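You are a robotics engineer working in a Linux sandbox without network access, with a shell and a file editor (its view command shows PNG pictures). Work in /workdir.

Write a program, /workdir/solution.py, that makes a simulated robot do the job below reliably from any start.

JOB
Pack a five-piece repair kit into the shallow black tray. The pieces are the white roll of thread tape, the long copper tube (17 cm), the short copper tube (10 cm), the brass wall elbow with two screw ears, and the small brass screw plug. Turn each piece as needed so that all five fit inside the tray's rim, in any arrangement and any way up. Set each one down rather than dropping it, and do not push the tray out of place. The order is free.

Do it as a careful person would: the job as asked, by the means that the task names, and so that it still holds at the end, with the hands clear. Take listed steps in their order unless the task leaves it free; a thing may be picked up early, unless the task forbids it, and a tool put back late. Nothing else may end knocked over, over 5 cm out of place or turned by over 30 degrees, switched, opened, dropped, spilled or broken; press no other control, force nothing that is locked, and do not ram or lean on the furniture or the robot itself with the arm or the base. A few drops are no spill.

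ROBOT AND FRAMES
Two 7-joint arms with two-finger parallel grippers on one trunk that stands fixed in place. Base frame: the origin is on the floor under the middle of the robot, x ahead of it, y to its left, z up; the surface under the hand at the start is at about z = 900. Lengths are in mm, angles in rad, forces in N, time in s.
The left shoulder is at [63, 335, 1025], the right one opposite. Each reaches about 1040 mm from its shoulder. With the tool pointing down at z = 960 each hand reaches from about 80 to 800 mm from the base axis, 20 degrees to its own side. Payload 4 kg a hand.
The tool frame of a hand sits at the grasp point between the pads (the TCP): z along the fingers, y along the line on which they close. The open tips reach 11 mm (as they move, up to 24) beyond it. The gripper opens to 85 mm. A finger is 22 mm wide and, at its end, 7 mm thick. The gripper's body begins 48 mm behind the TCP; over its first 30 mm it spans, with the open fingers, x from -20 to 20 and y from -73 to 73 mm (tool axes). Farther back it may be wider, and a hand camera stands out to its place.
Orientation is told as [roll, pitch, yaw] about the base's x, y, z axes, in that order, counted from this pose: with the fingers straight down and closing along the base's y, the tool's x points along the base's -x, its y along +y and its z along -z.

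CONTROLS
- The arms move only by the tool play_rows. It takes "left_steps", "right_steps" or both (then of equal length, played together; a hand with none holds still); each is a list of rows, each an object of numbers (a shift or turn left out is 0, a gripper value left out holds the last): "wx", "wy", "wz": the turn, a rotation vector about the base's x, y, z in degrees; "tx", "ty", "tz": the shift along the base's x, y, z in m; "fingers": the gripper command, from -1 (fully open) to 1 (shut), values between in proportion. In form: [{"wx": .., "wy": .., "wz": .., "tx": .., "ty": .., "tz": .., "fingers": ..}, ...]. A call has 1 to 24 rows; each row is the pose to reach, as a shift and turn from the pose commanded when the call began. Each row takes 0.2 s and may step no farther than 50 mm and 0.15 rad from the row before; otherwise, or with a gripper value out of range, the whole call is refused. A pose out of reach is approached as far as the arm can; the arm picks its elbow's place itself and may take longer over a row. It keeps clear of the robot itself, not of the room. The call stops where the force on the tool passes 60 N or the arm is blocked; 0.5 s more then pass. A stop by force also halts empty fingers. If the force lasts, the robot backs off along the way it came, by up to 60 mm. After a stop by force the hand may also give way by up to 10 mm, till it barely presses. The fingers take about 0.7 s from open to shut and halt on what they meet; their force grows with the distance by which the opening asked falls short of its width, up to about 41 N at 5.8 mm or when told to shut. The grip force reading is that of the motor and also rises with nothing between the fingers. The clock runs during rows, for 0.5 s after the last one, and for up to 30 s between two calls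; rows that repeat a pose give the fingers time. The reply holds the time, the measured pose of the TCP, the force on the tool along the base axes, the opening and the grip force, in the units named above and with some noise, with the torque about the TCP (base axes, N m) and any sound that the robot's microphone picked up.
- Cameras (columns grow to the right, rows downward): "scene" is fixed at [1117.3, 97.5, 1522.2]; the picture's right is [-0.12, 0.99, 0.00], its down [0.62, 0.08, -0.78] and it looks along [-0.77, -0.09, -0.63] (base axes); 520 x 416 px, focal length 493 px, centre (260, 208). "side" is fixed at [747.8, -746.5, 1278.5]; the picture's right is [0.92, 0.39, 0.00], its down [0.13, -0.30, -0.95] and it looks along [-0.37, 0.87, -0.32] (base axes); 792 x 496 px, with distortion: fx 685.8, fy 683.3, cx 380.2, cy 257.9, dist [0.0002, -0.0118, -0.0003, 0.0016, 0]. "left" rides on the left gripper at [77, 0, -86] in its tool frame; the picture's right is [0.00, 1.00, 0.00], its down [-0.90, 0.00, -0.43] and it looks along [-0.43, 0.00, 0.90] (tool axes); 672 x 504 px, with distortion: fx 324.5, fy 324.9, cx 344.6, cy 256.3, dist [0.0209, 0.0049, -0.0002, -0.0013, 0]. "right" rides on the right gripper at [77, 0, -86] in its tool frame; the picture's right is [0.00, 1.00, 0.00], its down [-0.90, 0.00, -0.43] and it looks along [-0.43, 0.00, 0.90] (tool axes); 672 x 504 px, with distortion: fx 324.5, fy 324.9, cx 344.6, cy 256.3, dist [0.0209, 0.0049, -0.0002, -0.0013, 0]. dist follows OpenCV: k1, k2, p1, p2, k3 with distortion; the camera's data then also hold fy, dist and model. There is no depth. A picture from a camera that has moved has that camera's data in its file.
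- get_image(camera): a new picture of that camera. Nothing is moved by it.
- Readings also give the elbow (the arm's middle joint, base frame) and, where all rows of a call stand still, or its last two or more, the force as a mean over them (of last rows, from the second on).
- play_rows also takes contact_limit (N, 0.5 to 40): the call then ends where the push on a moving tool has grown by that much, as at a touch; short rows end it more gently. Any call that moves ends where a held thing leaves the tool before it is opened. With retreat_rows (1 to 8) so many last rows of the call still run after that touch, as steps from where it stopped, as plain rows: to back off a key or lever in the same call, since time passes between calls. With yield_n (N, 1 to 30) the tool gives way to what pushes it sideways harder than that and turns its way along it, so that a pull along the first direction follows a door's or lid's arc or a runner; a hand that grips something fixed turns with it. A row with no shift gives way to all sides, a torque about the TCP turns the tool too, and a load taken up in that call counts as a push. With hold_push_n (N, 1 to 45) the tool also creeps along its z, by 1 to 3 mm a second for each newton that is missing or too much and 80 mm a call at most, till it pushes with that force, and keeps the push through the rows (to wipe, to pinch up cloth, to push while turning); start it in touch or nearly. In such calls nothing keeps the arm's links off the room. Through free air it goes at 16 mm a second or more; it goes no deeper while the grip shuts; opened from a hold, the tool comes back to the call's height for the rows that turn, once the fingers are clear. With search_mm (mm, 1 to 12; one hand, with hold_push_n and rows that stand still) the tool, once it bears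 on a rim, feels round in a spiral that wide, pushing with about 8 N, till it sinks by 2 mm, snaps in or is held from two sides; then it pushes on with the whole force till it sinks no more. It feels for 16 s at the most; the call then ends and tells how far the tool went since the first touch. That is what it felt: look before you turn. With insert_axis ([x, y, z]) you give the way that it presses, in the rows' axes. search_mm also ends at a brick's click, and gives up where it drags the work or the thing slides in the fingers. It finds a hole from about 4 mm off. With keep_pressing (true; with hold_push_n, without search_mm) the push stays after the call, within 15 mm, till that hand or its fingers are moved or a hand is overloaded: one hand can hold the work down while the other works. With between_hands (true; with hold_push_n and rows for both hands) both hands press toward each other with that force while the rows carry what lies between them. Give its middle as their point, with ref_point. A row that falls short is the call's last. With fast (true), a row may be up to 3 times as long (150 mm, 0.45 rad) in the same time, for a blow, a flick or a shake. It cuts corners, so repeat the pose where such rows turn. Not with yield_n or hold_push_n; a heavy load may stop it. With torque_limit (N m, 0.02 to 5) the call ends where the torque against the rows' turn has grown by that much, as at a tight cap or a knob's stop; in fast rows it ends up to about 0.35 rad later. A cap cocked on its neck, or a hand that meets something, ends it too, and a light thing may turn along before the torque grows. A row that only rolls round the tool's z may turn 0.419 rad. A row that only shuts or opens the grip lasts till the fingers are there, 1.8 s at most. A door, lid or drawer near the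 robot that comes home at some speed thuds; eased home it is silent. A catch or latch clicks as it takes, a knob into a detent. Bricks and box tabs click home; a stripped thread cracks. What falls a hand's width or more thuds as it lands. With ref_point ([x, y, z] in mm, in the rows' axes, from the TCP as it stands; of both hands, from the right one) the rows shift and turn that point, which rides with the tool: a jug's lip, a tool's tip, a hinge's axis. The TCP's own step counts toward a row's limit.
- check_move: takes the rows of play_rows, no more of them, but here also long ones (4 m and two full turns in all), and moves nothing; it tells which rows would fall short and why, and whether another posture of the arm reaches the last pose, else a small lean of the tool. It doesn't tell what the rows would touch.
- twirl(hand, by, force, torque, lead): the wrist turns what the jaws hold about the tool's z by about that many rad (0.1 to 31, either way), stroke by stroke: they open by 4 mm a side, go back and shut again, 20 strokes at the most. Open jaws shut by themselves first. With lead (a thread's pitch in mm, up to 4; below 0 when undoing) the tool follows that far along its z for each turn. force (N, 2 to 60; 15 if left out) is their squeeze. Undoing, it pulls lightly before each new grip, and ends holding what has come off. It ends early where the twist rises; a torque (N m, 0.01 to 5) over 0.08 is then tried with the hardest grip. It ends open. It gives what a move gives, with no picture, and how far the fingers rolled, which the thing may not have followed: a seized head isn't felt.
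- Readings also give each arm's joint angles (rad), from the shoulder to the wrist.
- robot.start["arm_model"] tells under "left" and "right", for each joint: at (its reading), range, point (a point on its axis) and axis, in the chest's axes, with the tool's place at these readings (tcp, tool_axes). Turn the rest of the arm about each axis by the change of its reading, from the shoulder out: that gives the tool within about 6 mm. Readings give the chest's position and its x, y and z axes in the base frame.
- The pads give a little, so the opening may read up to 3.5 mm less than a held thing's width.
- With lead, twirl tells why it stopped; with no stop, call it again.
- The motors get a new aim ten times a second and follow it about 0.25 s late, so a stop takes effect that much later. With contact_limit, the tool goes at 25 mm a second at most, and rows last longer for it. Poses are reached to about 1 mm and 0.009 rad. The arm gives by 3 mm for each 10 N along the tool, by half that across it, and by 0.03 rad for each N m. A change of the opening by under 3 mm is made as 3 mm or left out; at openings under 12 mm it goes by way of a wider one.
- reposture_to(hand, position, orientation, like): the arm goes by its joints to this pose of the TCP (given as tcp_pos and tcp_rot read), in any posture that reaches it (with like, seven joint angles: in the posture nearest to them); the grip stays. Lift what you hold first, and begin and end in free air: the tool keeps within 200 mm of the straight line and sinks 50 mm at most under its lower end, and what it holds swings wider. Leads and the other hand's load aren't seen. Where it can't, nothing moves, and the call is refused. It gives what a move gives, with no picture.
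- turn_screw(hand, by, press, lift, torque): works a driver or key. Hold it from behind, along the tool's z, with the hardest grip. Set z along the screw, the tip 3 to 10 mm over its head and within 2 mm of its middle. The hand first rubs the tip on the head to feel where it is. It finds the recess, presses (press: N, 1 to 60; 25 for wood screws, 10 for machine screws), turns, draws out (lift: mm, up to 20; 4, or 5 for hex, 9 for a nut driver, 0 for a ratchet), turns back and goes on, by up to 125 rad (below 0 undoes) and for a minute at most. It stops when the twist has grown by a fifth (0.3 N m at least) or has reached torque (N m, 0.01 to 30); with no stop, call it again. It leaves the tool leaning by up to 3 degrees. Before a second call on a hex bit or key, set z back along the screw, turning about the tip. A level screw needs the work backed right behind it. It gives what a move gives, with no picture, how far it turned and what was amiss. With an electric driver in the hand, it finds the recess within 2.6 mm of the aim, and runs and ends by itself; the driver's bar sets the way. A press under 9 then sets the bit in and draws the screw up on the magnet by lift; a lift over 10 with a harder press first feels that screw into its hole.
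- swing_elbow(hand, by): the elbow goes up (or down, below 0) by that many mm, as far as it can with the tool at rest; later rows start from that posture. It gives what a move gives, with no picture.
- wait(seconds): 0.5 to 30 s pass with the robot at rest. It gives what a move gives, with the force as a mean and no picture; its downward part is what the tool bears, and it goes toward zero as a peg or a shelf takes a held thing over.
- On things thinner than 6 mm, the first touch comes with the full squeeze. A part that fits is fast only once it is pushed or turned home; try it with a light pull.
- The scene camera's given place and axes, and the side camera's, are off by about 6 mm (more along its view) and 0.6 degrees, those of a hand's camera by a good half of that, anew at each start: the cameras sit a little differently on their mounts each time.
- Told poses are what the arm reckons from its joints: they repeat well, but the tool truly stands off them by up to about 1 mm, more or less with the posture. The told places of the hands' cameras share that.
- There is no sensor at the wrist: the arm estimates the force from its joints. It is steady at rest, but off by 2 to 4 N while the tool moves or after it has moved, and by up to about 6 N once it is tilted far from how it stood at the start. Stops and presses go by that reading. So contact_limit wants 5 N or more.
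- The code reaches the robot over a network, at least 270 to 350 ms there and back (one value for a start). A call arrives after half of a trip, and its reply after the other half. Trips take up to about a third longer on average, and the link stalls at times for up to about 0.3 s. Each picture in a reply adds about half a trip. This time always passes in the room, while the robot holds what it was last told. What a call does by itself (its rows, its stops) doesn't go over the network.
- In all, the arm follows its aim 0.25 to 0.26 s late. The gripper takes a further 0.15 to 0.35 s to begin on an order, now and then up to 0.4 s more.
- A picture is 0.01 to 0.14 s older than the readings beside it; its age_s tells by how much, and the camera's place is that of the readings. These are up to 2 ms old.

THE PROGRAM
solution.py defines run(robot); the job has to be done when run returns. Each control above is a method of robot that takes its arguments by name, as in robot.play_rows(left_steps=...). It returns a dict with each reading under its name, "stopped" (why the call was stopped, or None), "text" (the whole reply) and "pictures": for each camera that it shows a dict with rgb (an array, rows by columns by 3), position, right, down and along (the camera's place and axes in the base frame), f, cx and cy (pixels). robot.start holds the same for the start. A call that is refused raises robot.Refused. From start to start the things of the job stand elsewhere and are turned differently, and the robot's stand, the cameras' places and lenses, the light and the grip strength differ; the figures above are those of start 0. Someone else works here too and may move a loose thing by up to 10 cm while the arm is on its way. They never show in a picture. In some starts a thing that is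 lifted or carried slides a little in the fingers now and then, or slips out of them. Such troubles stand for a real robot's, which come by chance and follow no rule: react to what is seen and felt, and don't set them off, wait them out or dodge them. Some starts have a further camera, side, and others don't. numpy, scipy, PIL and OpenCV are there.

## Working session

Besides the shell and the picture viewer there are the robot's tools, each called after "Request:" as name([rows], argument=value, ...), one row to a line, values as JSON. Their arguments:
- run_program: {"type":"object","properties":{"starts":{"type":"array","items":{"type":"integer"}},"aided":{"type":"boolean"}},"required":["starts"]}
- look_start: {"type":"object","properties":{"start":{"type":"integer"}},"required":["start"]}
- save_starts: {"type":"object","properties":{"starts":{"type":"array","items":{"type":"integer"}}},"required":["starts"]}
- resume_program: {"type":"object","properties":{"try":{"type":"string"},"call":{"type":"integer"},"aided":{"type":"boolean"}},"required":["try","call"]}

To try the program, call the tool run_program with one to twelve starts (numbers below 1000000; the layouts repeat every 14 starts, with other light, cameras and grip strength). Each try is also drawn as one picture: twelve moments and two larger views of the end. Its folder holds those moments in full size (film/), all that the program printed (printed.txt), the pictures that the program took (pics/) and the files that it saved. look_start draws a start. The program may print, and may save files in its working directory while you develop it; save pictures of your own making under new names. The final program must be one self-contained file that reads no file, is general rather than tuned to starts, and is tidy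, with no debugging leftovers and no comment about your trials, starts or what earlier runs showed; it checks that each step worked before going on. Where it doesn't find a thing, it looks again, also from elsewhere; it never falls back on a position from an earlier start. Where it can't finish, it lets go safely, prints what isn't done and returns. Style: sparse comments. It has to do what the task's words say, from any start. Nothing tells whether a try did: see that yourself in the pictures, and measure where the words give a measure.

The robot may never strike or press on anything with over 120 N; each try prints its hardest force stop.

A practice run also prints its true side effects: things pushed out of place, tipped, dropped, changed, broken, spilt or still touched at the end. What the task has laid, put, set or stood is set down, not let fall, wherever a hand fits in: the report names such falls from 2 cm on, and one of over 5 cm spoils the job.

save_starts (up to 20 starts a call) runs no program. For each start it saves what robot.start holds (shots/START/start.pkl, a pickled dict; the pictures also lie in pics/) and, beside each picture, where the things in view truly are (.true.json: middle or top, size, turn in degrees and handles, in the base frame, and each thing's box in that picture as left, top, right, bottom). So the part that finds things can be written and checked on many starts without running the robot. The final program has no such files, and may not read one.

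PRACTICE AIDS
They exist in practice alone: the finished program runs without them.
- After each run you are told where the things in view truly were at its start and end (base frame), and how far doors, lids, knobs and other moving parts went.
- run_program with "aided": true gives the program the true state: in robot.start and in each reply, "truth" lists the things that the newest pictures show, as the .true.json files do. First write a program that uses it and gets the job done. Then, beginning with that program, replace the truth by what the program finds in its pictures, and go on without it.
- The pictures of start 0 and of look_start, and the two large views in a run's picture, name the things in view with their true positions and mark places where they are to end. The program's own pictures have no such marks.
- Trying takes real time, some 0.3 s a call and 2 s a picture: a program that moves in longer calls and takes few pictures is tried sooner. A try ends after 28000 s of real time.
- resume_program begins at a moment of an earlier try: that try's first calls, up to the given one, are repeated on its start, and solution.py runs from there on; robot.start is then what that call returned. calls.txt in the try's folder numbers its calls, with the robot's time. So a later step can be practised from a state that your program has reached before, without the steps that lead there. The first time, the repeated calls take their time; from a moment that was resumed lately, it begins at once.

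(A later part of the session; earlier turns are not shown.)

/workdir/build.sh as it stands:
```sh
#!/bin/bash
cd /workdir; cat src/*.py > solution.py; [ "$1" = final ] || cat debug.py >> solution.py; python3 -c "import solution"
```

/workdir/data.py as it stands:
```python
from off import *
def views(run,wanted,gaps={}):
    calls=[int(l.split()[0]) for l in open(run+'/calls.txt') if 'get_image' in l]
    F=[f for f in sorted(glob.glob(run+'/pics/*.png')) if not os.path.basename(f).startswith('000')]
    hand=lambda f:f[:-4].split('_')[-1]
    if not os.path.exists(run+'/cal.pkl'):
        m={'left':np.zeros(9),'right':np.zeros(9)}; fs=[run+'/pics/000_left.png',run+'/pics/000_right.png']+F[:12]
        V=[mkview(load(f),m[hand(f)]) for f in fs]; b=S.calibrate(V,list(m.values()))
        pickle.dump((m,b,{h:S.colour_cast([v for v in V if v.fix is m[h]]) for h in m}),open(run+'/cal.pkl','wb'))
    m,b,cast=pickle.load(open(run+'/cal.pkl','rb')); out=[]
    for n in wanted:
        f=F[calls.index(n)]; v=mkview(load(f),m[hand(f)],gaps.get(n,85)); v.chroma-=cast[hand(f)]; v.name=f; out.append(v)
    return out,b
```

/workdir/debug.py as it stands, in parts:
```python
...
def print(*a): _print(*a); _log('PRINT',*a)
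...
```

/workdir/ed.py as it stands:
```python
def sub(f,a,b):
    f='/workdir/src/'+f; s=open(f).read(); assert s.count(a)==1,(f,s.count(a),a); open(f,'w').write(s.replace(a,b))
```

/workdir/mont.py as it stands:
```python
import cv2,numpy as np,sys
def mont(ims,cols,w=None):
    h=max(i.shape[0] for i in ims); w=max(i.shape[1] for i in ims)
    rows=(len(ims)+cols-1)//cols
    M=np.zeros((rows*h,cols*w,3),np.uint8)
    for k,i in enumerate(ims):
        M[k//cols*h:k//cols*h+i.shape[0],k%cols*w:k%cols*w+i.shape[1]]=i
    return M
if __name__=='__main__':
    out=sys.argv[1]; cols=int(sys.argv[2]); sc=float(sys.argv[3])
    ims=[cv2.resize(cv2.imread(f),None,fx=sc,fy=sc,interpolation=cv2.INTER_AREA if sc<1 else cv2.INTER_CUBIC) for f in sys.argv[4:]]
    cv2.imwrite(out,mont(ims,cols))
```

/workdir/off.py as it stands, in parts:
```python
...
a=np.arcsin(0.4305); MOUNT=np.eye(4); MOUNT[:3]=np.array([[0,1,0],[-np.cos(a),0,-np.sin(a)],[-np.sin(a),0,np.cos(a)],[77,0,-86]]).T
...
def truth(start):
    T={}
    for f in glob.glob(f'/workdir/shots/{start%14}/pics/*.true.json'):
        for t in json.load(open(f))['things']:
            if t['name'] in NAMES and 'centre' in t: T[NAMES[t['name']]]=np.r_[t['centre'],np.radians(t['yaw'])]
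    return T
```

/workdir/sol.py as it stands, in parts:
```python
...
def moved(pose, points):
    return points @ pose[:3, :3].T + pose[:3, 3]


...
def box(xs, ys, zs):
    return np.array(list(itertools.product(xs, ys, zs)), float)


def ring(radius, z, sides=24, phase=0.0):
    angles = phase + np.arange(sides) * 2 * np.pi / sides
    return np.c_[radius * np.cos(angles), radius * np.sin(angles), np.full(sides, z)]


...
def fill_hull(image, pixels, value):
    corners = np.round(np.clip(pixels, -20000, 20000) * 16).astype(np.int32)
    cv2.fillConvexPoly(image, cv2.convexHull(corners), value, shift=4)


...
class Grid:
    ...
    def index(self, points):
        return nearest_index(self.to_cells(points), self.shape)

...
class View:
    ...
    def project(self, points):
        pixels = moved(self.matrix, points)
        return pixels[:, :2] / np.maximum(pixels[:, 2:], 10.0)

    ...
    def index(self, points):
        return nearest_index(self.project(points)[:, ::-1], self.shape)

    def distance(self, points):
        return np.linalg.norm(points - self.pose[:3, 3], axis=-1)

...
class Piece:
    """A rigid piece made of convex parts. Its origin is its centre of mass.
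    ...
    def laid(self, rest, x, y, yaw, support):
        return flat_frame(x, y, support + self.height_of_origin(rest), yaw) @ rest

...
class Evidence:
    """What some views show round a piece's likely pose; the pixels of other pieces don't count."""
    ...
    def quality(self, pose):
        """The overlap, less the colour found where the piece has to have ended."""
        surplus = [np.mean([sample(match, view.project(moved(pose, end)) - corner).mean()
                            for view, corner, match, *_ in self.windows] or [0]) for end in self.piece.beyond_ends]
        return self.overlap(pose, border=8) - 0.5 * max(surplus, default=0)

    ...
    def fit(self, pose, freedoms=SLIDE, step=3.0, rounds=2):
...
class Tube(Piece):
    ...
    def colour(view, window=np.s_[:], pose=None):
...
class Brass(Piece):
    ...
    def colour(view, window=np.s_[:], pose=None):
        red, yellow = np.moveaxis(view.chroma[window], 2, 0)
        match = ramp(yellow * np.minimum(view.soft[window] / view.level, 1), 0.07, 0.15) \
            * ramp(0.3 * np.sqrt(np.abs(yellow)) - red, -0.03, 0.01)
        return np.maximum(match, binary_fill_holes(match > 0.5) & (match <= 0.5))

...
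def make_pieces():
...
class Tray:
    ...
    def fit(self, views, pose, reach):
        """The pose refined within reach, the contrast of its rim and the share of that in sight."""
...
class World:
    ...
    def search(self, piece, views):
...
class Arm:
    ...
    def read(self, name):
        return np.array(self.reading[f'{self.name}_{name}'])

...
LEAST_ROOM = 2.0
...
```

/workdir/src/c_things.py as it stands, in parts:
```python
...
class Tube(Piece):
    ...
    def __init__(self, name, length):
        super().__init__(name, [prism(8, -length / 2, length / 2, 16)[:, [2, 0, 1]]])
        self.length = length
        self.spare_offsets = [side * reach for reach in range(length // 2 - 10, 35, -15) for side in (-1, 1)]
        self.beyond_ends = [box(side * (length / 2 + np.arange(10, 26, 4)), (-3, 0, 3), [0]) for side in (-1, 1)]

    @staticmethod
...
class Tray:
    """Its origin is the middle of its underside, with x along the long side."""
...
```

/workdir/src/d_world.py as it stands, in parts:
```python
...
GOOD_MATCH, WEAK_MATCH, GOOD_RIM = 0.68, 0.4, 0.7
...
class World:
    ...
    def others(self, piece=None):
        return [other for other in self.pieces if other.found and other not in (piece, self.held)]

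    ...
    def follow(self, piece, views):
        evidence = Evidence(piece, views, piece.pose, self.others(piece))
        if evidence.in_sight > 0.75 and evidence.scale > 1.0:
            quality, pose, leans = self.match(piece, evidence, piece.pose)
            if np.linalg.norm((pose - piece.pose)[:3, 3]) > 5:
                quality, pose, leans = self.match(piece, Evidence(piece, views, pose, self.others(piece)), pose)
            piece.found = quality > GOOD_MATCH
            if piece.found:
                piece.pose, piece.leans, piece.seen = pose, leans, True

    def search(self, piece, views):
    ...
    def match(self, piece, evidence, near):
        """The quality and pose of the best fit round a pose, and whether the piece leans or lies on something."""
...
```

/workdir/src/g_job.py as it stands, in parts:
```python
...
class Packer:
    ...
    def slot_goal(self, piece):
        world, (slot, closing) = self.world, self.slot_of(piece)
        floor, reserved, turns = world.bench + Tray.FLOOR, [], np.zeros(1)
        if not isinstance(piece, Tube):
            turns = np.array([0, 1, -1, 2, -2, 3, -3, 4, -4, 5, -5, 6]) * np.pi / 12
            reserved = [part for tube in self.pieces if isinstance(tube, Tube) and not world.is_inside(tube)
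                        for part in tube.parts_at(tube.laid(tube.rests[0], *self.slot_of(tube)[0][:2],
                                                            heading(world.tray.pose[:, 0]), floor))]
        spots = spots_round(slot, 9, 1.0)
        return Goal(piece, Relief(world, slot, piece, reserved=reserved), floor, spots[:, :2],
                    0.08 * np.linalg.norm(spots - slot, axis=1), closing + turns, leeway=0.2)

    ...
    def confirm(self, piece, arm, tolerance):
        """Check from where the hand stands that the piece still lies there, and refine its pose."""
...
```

View /workdir/pics/m1.png

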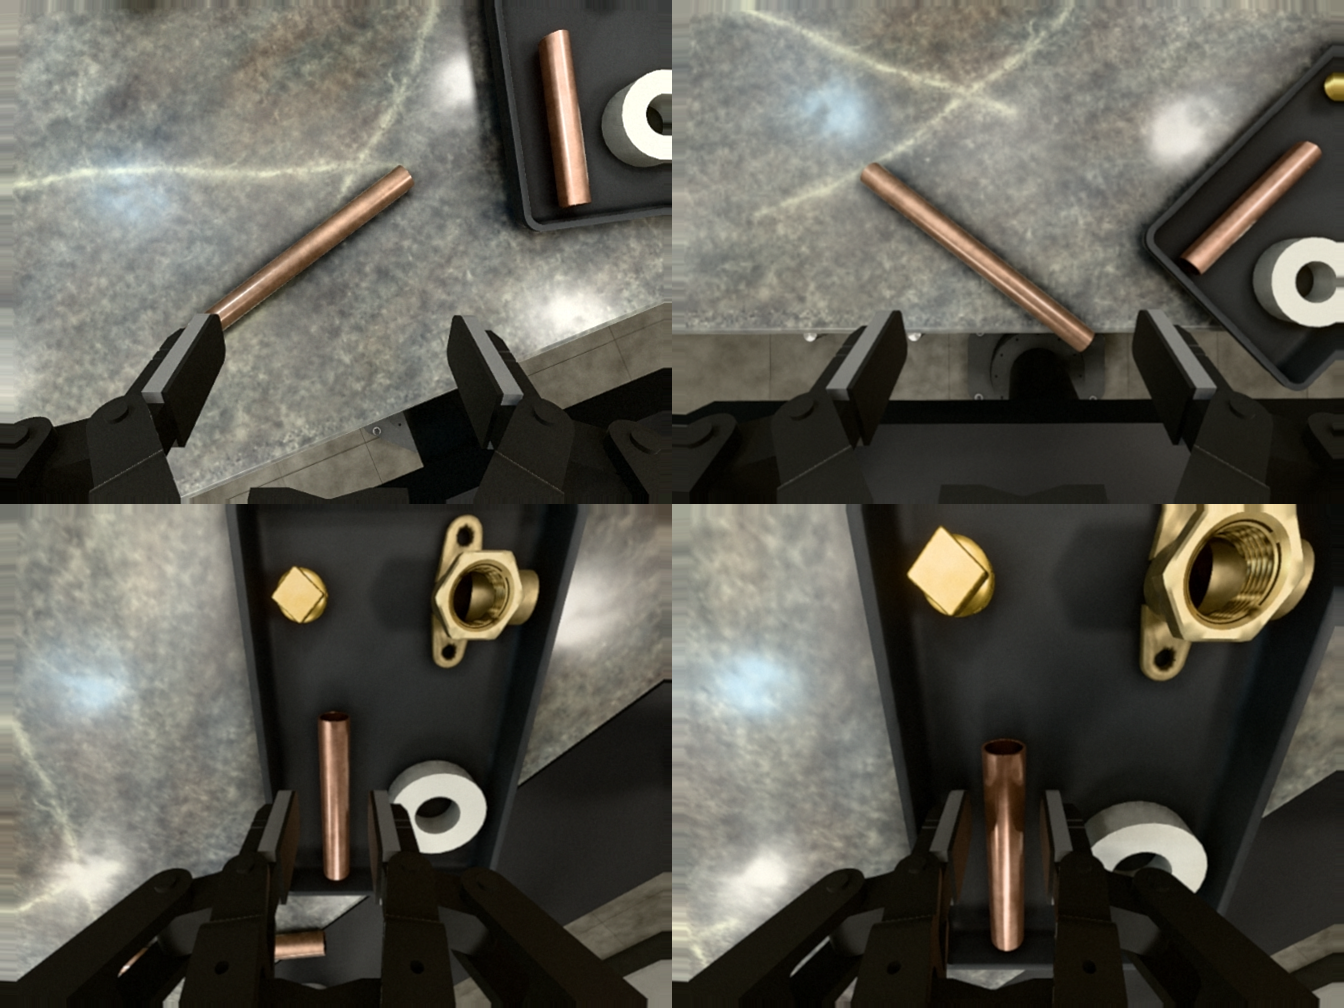

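```bash
cd /workdir && cat off.py | head -40; cat > t34.py <<'EOF'
# lengthwise error of tube fits at confirm pictures, with and without the bore modelled
from data import *
import re,sys
def draw(self, view, pose, corner, shape):
    mask = S.Piece.draw(self, view, pose, corner, shape)
    along = S.moved(np.linalg.inv(pose), view.pose[:3, 3])[0]
    if abs(along) > self.length / 2:
        S.fill_hull(mask, view.project(S.moved(pose, S.ring(R, np.sign(along) * self.length / 2)[:, [2, 0, 1]])) - corner, 0)
    return mask
R=7
res=[]
for run in sorted(glob.glob('runs/021_*')):
    L=open(run+'/log.txt').read().split('\n'); gaps={}; cur=None
    calls=[int(l.split()[0]) for l in open(run+'/calls.txt') if 'get_image' in l]
    print(run, os.listdir(run))
    break
EOF
python3 t34.py; ls runs/021_start125/pics | head -5; cat runs/021_start125/pics/0*left.json | head -c 900
```

```text
import glob,json,os,pickle,time,numpy as np,cv2,re
np.set_printoptions(suppress=True,precision=2,linewidth=170)
import importlib.util
src=''.join(open(f).read() for f in sorted(glob.glob('/workdir/src/*.py')))
open('/workdir/sol.py','w').write(src)
import sol as S
from cam import load
from mont import mont
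a=np.arcsin(0.4305); MOUNT=np.eye(4); MOUNT[:3]=np.array([[0,1,0],[-np.cos(a),0,-np.sin(a)],[-np.sin(a),0,np.cos(a)],[77,0,-86]]).T
def mkview(c,mount,gap=85):
    T=np.eye(4); T[:3]=np.array([c[k] for k in ('right','down','along','position')]).T
    return S.View(c,T@np.linalg.inv(MOUNT),gap,mount)
def survey(run,n=99):
    mounts={'left':np.zeros(9),'right':np.zeros(9)}; V=[]
    for f in sorted(glob.glob(run+'/pics/*.png')):
        h=f[:-4].split('_')[-1]
        if h in mounts and len(V)<n: V.append(mkview(load(f),mounts[h])); V[-1].name=os.path.basename(f)[:-4]
    return V,mounts
NAMES={'roll of thread tape':'tape','long copper tube':'long tube','short copper tube':'short tube','hex brass wall elbow':'elbow','brass test plug':'plug','tube tray':'tray'}
def truth(start):
    T={}
    for f in glob.glob(f'/workdir/shots/{start%14}/pics/*.true.json'):
        for t in json.load(open(f))['things']:
            if t['name'] in NAMES and 'centre' in t: T[NAMES[t['name']]]=np.r_[t['centre'],np.radians(t['yaw'])]
    return T
runs/021_start120 ['log.txt', 'film', 'calls.txt', 'moves.txt', 'solution.py', 'printed.txt', 'pics', 'film.png']
000_left.json
000_left.png
000_right.json
000_right.png
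000_scene.json
{"position": [332.5, 209.8, 1210.2], "right": [0.0007, 1.0, -0.0], "down": [0.902, -0.0006, 0.4318], "along": [0.4318, -0.0003, -0.902], "f": 324.5, "cx": 344.6, "cy": 256.3, "fy": 324.9, "dist": [0.0209, 0.0049, -0.0002, -0.0013, 0], "model": "radial", "age_s": 0.037}{"position": [565.0, 298.5, 1301.2], "right": [-1.0, -0.0007, -0.0022], "down": [-0.0007, 0.9999, -0.0108], "along": [0.0022, -0.0108, -0.9999], "f": 324.5, "cx": 344.6, "cy": 256.3, "fy": 324.9, "dist": [0.0209, 0.0049, -0.0002, -0.0013, 0], "model": "radial", "age_s": 0.031}{"position": [514.7, 298.3, 1300.6], "right": [-1.0, -0.0, -0.0029], "down": [-0.0, 1.0, -0.0103], "along": [0.0029, -0.0103, -1.0], "f": 324.5, "cx": 344.6, "cy": 256.3, "fy": 324.9, "dist": [0.0209, 0.0049, -0.0002, -0.0013, 0], "model": "radial", "age_s": 0.033}{"position": [392.0, 324.9, 1300.4], "right": [-0.0071, -1.0, 0.0074], "down": [-1.0, 0.0
```

```bash
cd /workdir && cat > t34.py <<'EOF'
# lengthwise error of tube fits, with and without the bore modelled
from data import *
import re,sys
def draw(self, view, pose, corner, shape):
    mask = S.Piece.draw(self, view, pose, corner, shape)
    along = S.moved(np.linalg.inv(pose), view.pose[:3, 3])[0]
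    if abs(along) > self.length / 2:
        S.fill_hull(mask, view.project(S.moved(pose, S.ring(7, np.sign(along) * self.length / 2)[:, [2, 0, 1]])) - corner, 0)
    return mask
old=S.Tube.draw
tot={0:[],1:[]}
for run in sorted(glob.glob('runs/021_*'))+sorted(glob.glob('runs/014_*')):
    st=int(run.split('start')[1]); T=truth(st); L=open(run+'/log.txt').read().split('\n')
    calls=[int(l.split()[0]) for l in open(run+'/calls.txt') if 'get_image' in l]
    for name in ('short tube','long tube'):
        k=[i for i,l in enumerate(L) if f'== {name} try 1' in l]
        if not k: continue
        seq=L[k[0]+1:k[0]+6]
        if not ('seen' in seq[0] and 'plan' in seq[1] and 'confirm' in seq[2] and 'confirm' in seq[4]): continue
        n=[int(l[1:].split()[0]) for l in seq]; op=int(re.search(r'open(\d+)',seq[1])[1])
        if n[0] not in calls or n[2] not in calls: continue
        V,b=views(run,[calls[calls.index(n[0])-1],n[0],n[2],n[4]],{n[2]:op,n[4]:op})
        p=next(p for p in S.make_pieces() if p.name==name); t=T[name]; true=p.laid(np.eye(4),t[0],t[1],t[3],b)
        out=''
        for m,d in enumerate((old,draw)):
            S.Tube.draw=d; e=[]
            for vs in (V[:2],V[2:3],V[3:]):
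                ev=S.Evidence(p,vs,true); f=ev.fit(true,step=2.0); e+=[(np.linalg.inv(true)@f)[0,3],ev.quality(f)]
            out+=' | '+' '.join(f'{a:5.1f} q{q:.2f}' for a,q in zip(e[::2],e[1::2])); tot[m].append(e)
        print(run[5:],name[:5],out,flush=True)
for m in tot: a=np.array(tot[m]); print(m,np.sqrt((a[:,::2]**2).mean(0)),np.abs(a[:,::2]).max(0),a[:,1::2].mean(0))
EOF
python3 t34.py
```

```text
021_start120 short  |   0.1 q0.95   0.3 q0.94   0.5 q0.83 |   0.1 q0.95   1.0 q0.95   1.0 q0.83
021_start120 long   |   0.3 q0.95   0.4 q0.95  -0.4 q0.93 |   0.3 q0.95   0.4 q0.95  -0.4 q0.93
021_start121 short  |   0.6 q0.88   0.5 q0.94  -2.0 q0.92 |   0.6 q0.88   0.9 q0.94   0.7 q0.82
021_start121 long   |   0.9 q0.96   0.5 q0.93   1.8 q0.89 |   0.9 q0.96  -0.2 q0.90  -0.4 q0.89
021_start122 short  |   0.1 q0.96  -0.2 q0.95   2.4 q0.91 |   0.1 q0.96  -0.5 q0.95  -0.2 q0.81
021_start122 long   |   0.1 q0.96  -0.2 q0.88  -0.5 q0.91 |   0.1 q0.96   0.8 q0.82   0.1 q0.91
021_start123 short  |   0.4 q0.97   0.7 q0.95   0.5 q0.84 |   0.4 q0.97   1.4 q0.96   0.6 q0.85
021_start123 long   |   0.4 q0.97   0.4 q0.88   0.5 q0.92 |   0.4 q0.97  -0.5 q0.83   0.2 q0.91
021_start124 short  |  -0.6 q0.96   0.0 q0.95  -2.6 q0.91 |  -0.6 q0.96   0.4 q0.96   0.2 q0.80
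021_start125 short  |  -0.0 q0.95   0.2 q0.96  -1.8 q0.91 |  -0.0 q0.95   0.9 q0.96   1.0 q0.86
021_start126 short  |   0.3 q0.87  -0.3 q0.95  -0.4 q0.92 |   0.3 q0.87  -1.3 q0.95  -1.0 q0.88
021_start126 long   |  -0.6 q0.96  -1.0 q0.93  -0.8 q0.91 |  -0.6 q0.96   0.1 q0.87  -0.0 q0.91
014_start14 short  |   0.5 q0.97   0.1 q0.95   0.3 q0.88 |   0.5 q0.97  -0.5 q0.96  -0.1 q0.86
014_start14 long   |  -1.0 q0.96  -0.5 q0.91  -2.4 q0.90 |  -1.0 q0.96   0.4 q0.86   0.0 q0.90
014_start15 short  |   0.1 q0.96  -0.3 q0.97  -0.3 q0.88 |   0.1 q0.96   0.6 q0.97  -0.2 q0.88
014_start15 long   |  -0.2 q0.97   2.4 q0.91   0.8 q0.87 |  -0.2 q0.97   0.6 q0.81   0.5 q0.88
014_start16 short  |   0.4 q0.94   0.8 q0.93   1.0 q0.85 |   0.4 q0.94   1.0 q0.95   0.9 q0.87
014_start16 long   |  -0.0 q0.95   0.3 q0.94   0.2 q0.92 |  -0.0 q0.95   1.9 q0.84   0.5 q0.92
014_start17 short  |   0.5 q0.95   0.0 q0.95  -0.0 q0.79 |   0.5 q0.95  -0.8 q0.95  -0.0 q0.80
014_start17 long   |  -0.9 q0.95  -2.1 q0.94  -3.2 q0.89 |  -0.9 q0.95  -0.3 q0.86  -0.5 q0.89
014_start18 short  |  -0.4 q0.97  -0.0 q0.94  -0.0 q0.84 |  -0.4 q0.97   0.0 q0.95  -0.1 q0.85
014_start18 long   |  -0.4 q0.96  -0.6 q0.86  -0.9 q0.88 |  -0.4 q0.96   1.1 q0.79   1.6 q0.87
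014_start19 short  |  -0.2 q0.95  -0.4 q0.95   0.1 q0.64 |  -0.2 q0.95   0.6 q0.96   0.3 q0.66
014_start19 long   |   0.5 q0.93  -0.3 q0.95  -0.1 q0.81 |   0.5 q0.93  -0.3 q0.95  -0.1 q0.81
014_start20 short  |  -0.3 q0.95   1.3 q0.93   2.5 q0.90 |  -0.3 q0.95   0.0 q0.94  -0.1 q0.86
014_start20 long   |   0.5 q0.94   0.1 q0.95  -0.7 q0.80 |   0.5 q0.94   0.1 q0.95  -0.7 q0.80
014_start21 short  |   0.3 q0.96  -0.1 q0.95  -0.1 q0.78 |   0.3 q0.96  -0.2 q0.96  -0.0 q0.81
014_start21 long   |   0.4 q0.96   1.7 q0.94   2.8 q0.91 |   0.4 q0.96  -0.1 q0.86   0.3 q0.91
014_start22 short  |  -0.1 q0.97   0.3 q0.95   0.2 q0.87 |  -0.1 q0.97   1.0 q0.96   0.8 q0.84
014_start22 long   |  -0.7 q0.96  -0.5 q0.95   0.6 q0.81 |  -0.7 q0.96  -0.5 q0.95   0.6 q0.81
014_start23 short  |  -0.7 q0.94  -0.8 q0.94  -2.4 q0.87 |  -0.7 q0.94  -0.1 q0.94   0.0 q0.79
014_start23 long   |   0.2 q0.96   0.2 q0.93   1.7 q0.87 |   0.2 q0.96  -0.9 q0.87  -0.5 q0.87
0 [0.47 0.79 1.44] [1.02 2.36 3.17] [0.95 0.94 0.87]
1 [0.47 0.74 0.57] [1.02 1.85 1.56] [0.95 0.92 0.85]
```

```bash
cd /workdir && cat > t35.py <<'EOF'
from data import *
import re,sys
def draw(self, view, pose, corner, shape):
    mask = S.Piece.draw(self, view, pose, corner, shape)
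    along = S.moved(np.linalg.inv(pose), view.pose[:3, 3])[0]
    if abs(along) > self.length / 2:
        S.fill_hull(mask, view.project(S.moved(pose, S.ring(7, np.sign(along) * self.length / 2)[:, [2, 0, 1]])) - corner, 0)
    return mask
S.Tube.draw=draw; ims=[]
for run,name,j in (('014_start17','long tube',2),('014_start16','long tube',2),('021_start121','short tube',4),('021_start124','short tube',4)):
    run='runs/'+run; st=int(run.split('start')[1]); T=truth(st); L=open(run+'/log.txt').read().split('\n')
    k=[i for i,l in enumerate(L) if f'== {name} try 1' in l]; seq=L[k[0]+1:k[0]+6]
    n=[int(l[1:].split()[0]) for l in seq]; op=int(re.search(r'open(\d+)',seq[1])[1])
    V,b=views(run,[n[j]],{n[j]:op}); p=next(p for p in S.make_pieces() if p.name==name); t=T[name]; true=p.laid(np.eye(4),t[0],t[1],t[3],b)
    ev=S.Evidence(p,V,true); f=ev.fit(true,step=2.0); v=V[0]
    m=p.draw(v,f,np.zeros(2),v.shape); c=p.colour(v)*v.clear
    im=np.dstack([m*255,c*255,m*0]).astype(np.uint8)
    ims.append(np.hstack([v.rgb[:,240:450,::-1],im[:,240:450]]))
cv2.imwrite('pics/m1.png',np.hstack(ims))
EOF
python3 t35.py
```

```text
(no output)
```

View /workdir/pics/m1.png

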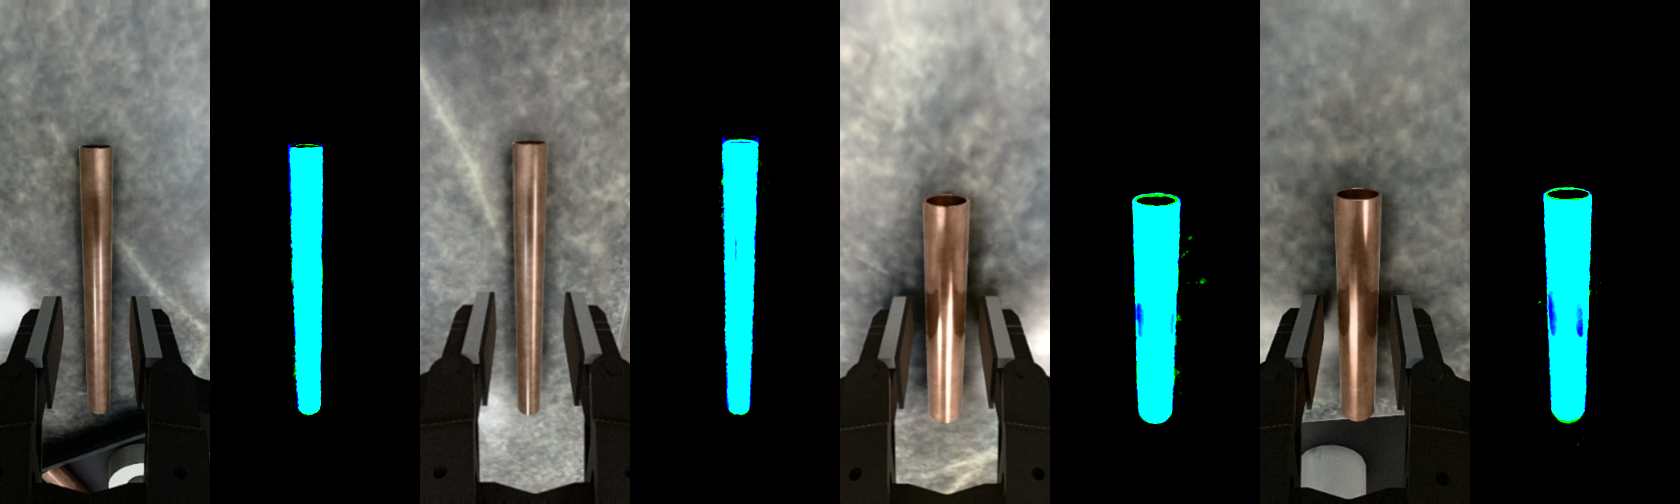

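```bash
cd /workdir && cp -r src src_021 && cat > /tmp/e1.py <<'EOF'
import sys; sys.path.insert(0,'/workdir')
from ed import sub
sub('c_things.py', """        self.beyond_ends = [box(side * (length / 2 + np.arange(10, 26, 4)), (-3, 0, 3), [0]) for side in (-1, 1)]
""", """        self.beyond_ends = [box(side * (length / 2 + np.arange(10, 26, 4)), (-3, 0, 3), [3]) for side in (-1, 1)]

    def draw(self, view, pose, corner, shape):
        \"\"\"The outline, without the dark bore of an end that faces the camera.\"\"\"
        mask = super().draw(view, pose, corner, shape)
        along = (view.pose[:3, 3] - pose[:3, 3]) @ pose[:3, 0]
        if abs(along) > self.length / 2:
            bore = ring(7, np.sign(along) * self.length / 2)[:, [2, 0, 1]]
            fill_hull(mask, view.project(moved(pose, bore)) - corner, 0)
        return mask
""")
sub('d_world.py', """        evidence = Evidence(piece, views, piece.pose, self.others(piece))
        if evidence.in_sight > 0.75 and evidence.scale > 1.0:
            quality, pose, leans = self.match(piece, evidence, piece.pose)
            if np.linalg.norm((pose - piece.pose)[:3, 3]) > 5:
                quality, pose, leans = self.match(piece, Evidence(piece, views, pose, self.others(piece)), pose)
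            piece.found = quality > GOOD_MATCH
            if piece.found:
                piece.pose, piece.leans, piece.seen = pose, leans, True
""", """        \"\"\"Check a piece that is in sight. Slanting views are too coarse to refine a pose that they confirm.\"\"\"
        evidence = Evidence(piece, views, piece.pose, self.others(piece))
        if evidence.in_sight > 0.75 and evidence.scale > 1.0:
            quality, pose, leans = self.match(piece, evidence, piece.pose)
            shifted = np.linalg.norm((pose - piece.pose)[:3, 3]) > 5
            if shifted:
                quality, pose, leans = self.match(piece, Evidence(piece, views, pose, self.others(piece)), pose)
            from_above = any(view.pose[2, 3] - pose[2, 3] > 0.85 * view.distance(pose[:3, 3]) for view in views)
            piece.found = quality > GOOD_MATCH
            if piece.found and (shifted or from_above or not piece.seen):
                piece.pose, piece.leans, piece.seen = pose, leans, True
""")
sub('g_job.py', """        floor, reserved, turns = world.bench + Tray.FLOOR, [], np.zeros(1)
        if not isinstance(piece, Tube):
            turns = np.array([0, 1, -1, 2, -2, 3, -3, 4, -4, 5, -5, 6]) * np.pi / 12
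""", """        floor, reserved, turns, least_room = world.bench + Tray.FLOOR, [], np.zeros(1), LEAST_ROOM / 2
        if not isinstance(piece, Tube):
            turns, least_room = np.array([0, 1, -1, 2, -2, 3, -3, 4, -4, 5, -5, 6]) * np.pi / 12, LEAST_ROOM
""")
sub('g_job.py', """                    0.08 * np.linalg.norm(spots - slot, axis=1), closing + turns, leeway=0.2)""",
"""                    0.08 * np.linalg.norm(spots - slot, axis=1), closing + turns, least_room=least_room, leeway=0.2)""")
EOF
python3 /tmp/e1.py && sed -i 's/^old=S.Tube.draw/old=S.Piece.draw; draw=S.Tube.draw/' t34.py && python3 t34.py | tail -12; cat t4.py
```

```text
014_start19 short  |  -0.2 q0.94  -0.4 q0.95   0.1 q0.72 |  -0.2 q0.94   0.6 q0.96   0.3 q0.75
014_start19 long   |   0.5 q0.93  -0.3 q0.95  -0.1 q0.93 |   0.5 q0.93  -0.3 q0.95  -0.1 q0.93
014_start20 short  |  -0.3 q0.95   1.3 q0.93   2.5 q0.90 |  -0.3 q0.95   0.0 q0.94  -0.1 q0.92
014_start20 long   |   0.5 q0.94   0.1 q0.95  -0.7 q0.92 |   0.5 q0.94   0.1 q0.95  -0.7 q0.92
014_start21 short  |   0.3 q0.96  -0.1 q0.95  -0.1 q0.90 |   0.3 q0.96  -0.2 q0.96  -0.0 q0.93
014_start21 long   |   0.4 q0.96   1.7 q0.94   2.8 q0.91 |   0.4 q0.96  -0.1 q0.94   0.3 q0.91
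014_start22 short  |  -0.1 q0.97   0.3 q0.95   0.2 q0.91 |  -0.1 q0.97   1.0 q0.96   0.8 q0.93
014_start22 long   |  -0.7 q0.96  -0.5 q0.95   0.6 q0.93 |  -0.7 q0.96  -0.5 q0.95   0.6 q0.93
014_start23 short  |  -0.7 q0.94  -0.8 q0.94  -2.4 q0.87 |  -0.7 q0.94  -0.1 q0.94   0.0 q0.89
014_start23 long   |   0.2 q0.96   0.2 q0.96   1.7 q0.87 |   0.2 q0.96  -0.9 q0.95  -0.5 q0.87
0 [0.47 0.79 1.44] [1.02 2.36 3.17] [0.95 0.95 0.9 ]
1 [0.47 0.74 0.57] [1.02 1.85 1.56] [0.95 0.95 0.91]
from off import *
ims=[]
for run in sorted(glob.glob('runs/006*')):
    V,m,b=pickle.load(open(run+'/V.pkl','rb')); T=truth(int(run.split('start')[1])); print(run); t=time.time()
    w=S.World(); w.bench=b; pairs=[]
    for h in m:
        W=[v for v in V if h in v.name]; pairs+=[W[1:3],W[3:5],W[5:7]]
    w.take_in(pairs,V[:2]); print(time.time()-t,len(w.cloud),w.tray.pose[:2,3]-T['tray'][:2])
    for p in w.pieces: print(' ',p.name,p.found,p.leans,p.pose[:2,3]-T[p.name][:2],p.pose[2,2].round(2),end=';')
    print()
    g=S.Grid(*S.WORK_AREA,2.4); H=w.heights(g)
    im=cv2.applyColorMap((np.sqrt(np.clip(H,0,240)/240)*255).astype(np.uint8),cv2.COLORMAP_TURBO); gr=cv2.resize(w.ground().view(np.uint8),H.shape[::-1]); im[H==0]=0; im[(H==0)&(gr>0)]=200; ims.append(im)
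cv2.imwrite('pics/m1.png',mont(ims,2))
```

```bash
cd /workdir && timeout 560 python3 t4.py 2>&1 | cut -c1-230; ./build.sh final; wc -l solution.py; awk 'length>120' solution.py | wc -l; grep -n -i -E "debug|truth|sabot|open\(|start [0-9]|trial" solution.py
```

```text
runs/006_start0
9.85448408126831 82323 [-0.1  -0.18]
  long tube True False [0.04 0.73] 1.0;  short tube True False [-0.81  0.04] 1.0;  tape True False [-0.13  0.04] 1.0;  elbow True False [ 0.39 -2.47] 1.0;  plug True False [-0.42 -0.41] 1.0;
runs/006_start13
10.035888910293579 86121 [ 0.13 -0.13]
  long tube True False [-0.12  0.19] 1.0;  short tube True False [-0.09 -0.43] 1.0;  tape True False [0.06 0.13] 1.0;  elbow True False [-1.46  2.01] 1.0;  plug True False [-0.35  0.54] 1.0;
runs/006_start6
10.280225276947021 69610 [-0.57 -0.02]
  long tube True False [-0.04  1.04] 1.0;  short tube True False [ 0.29 -0.25] 1.0;  tape True False [-0.03 -0.31] 1.0;  elbow True False [-2.53 -0.08] 1.0;  plug True False [-1.14 -0.09] 1.0;
runs/006_start7
9.477684259414673 78063 [-0.14 -0.17]
  long tube True False [-0.04  0.06] 1.0;  short tube True False [-0.57 -0.11] 1.0;  tape True False [-0.04  0.24] 1.0;  elbow True False [-2.67 -0.02] 1.0;  plug True False [-0.68  0.8 ] 1.0;
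1641 solution.py
0
```

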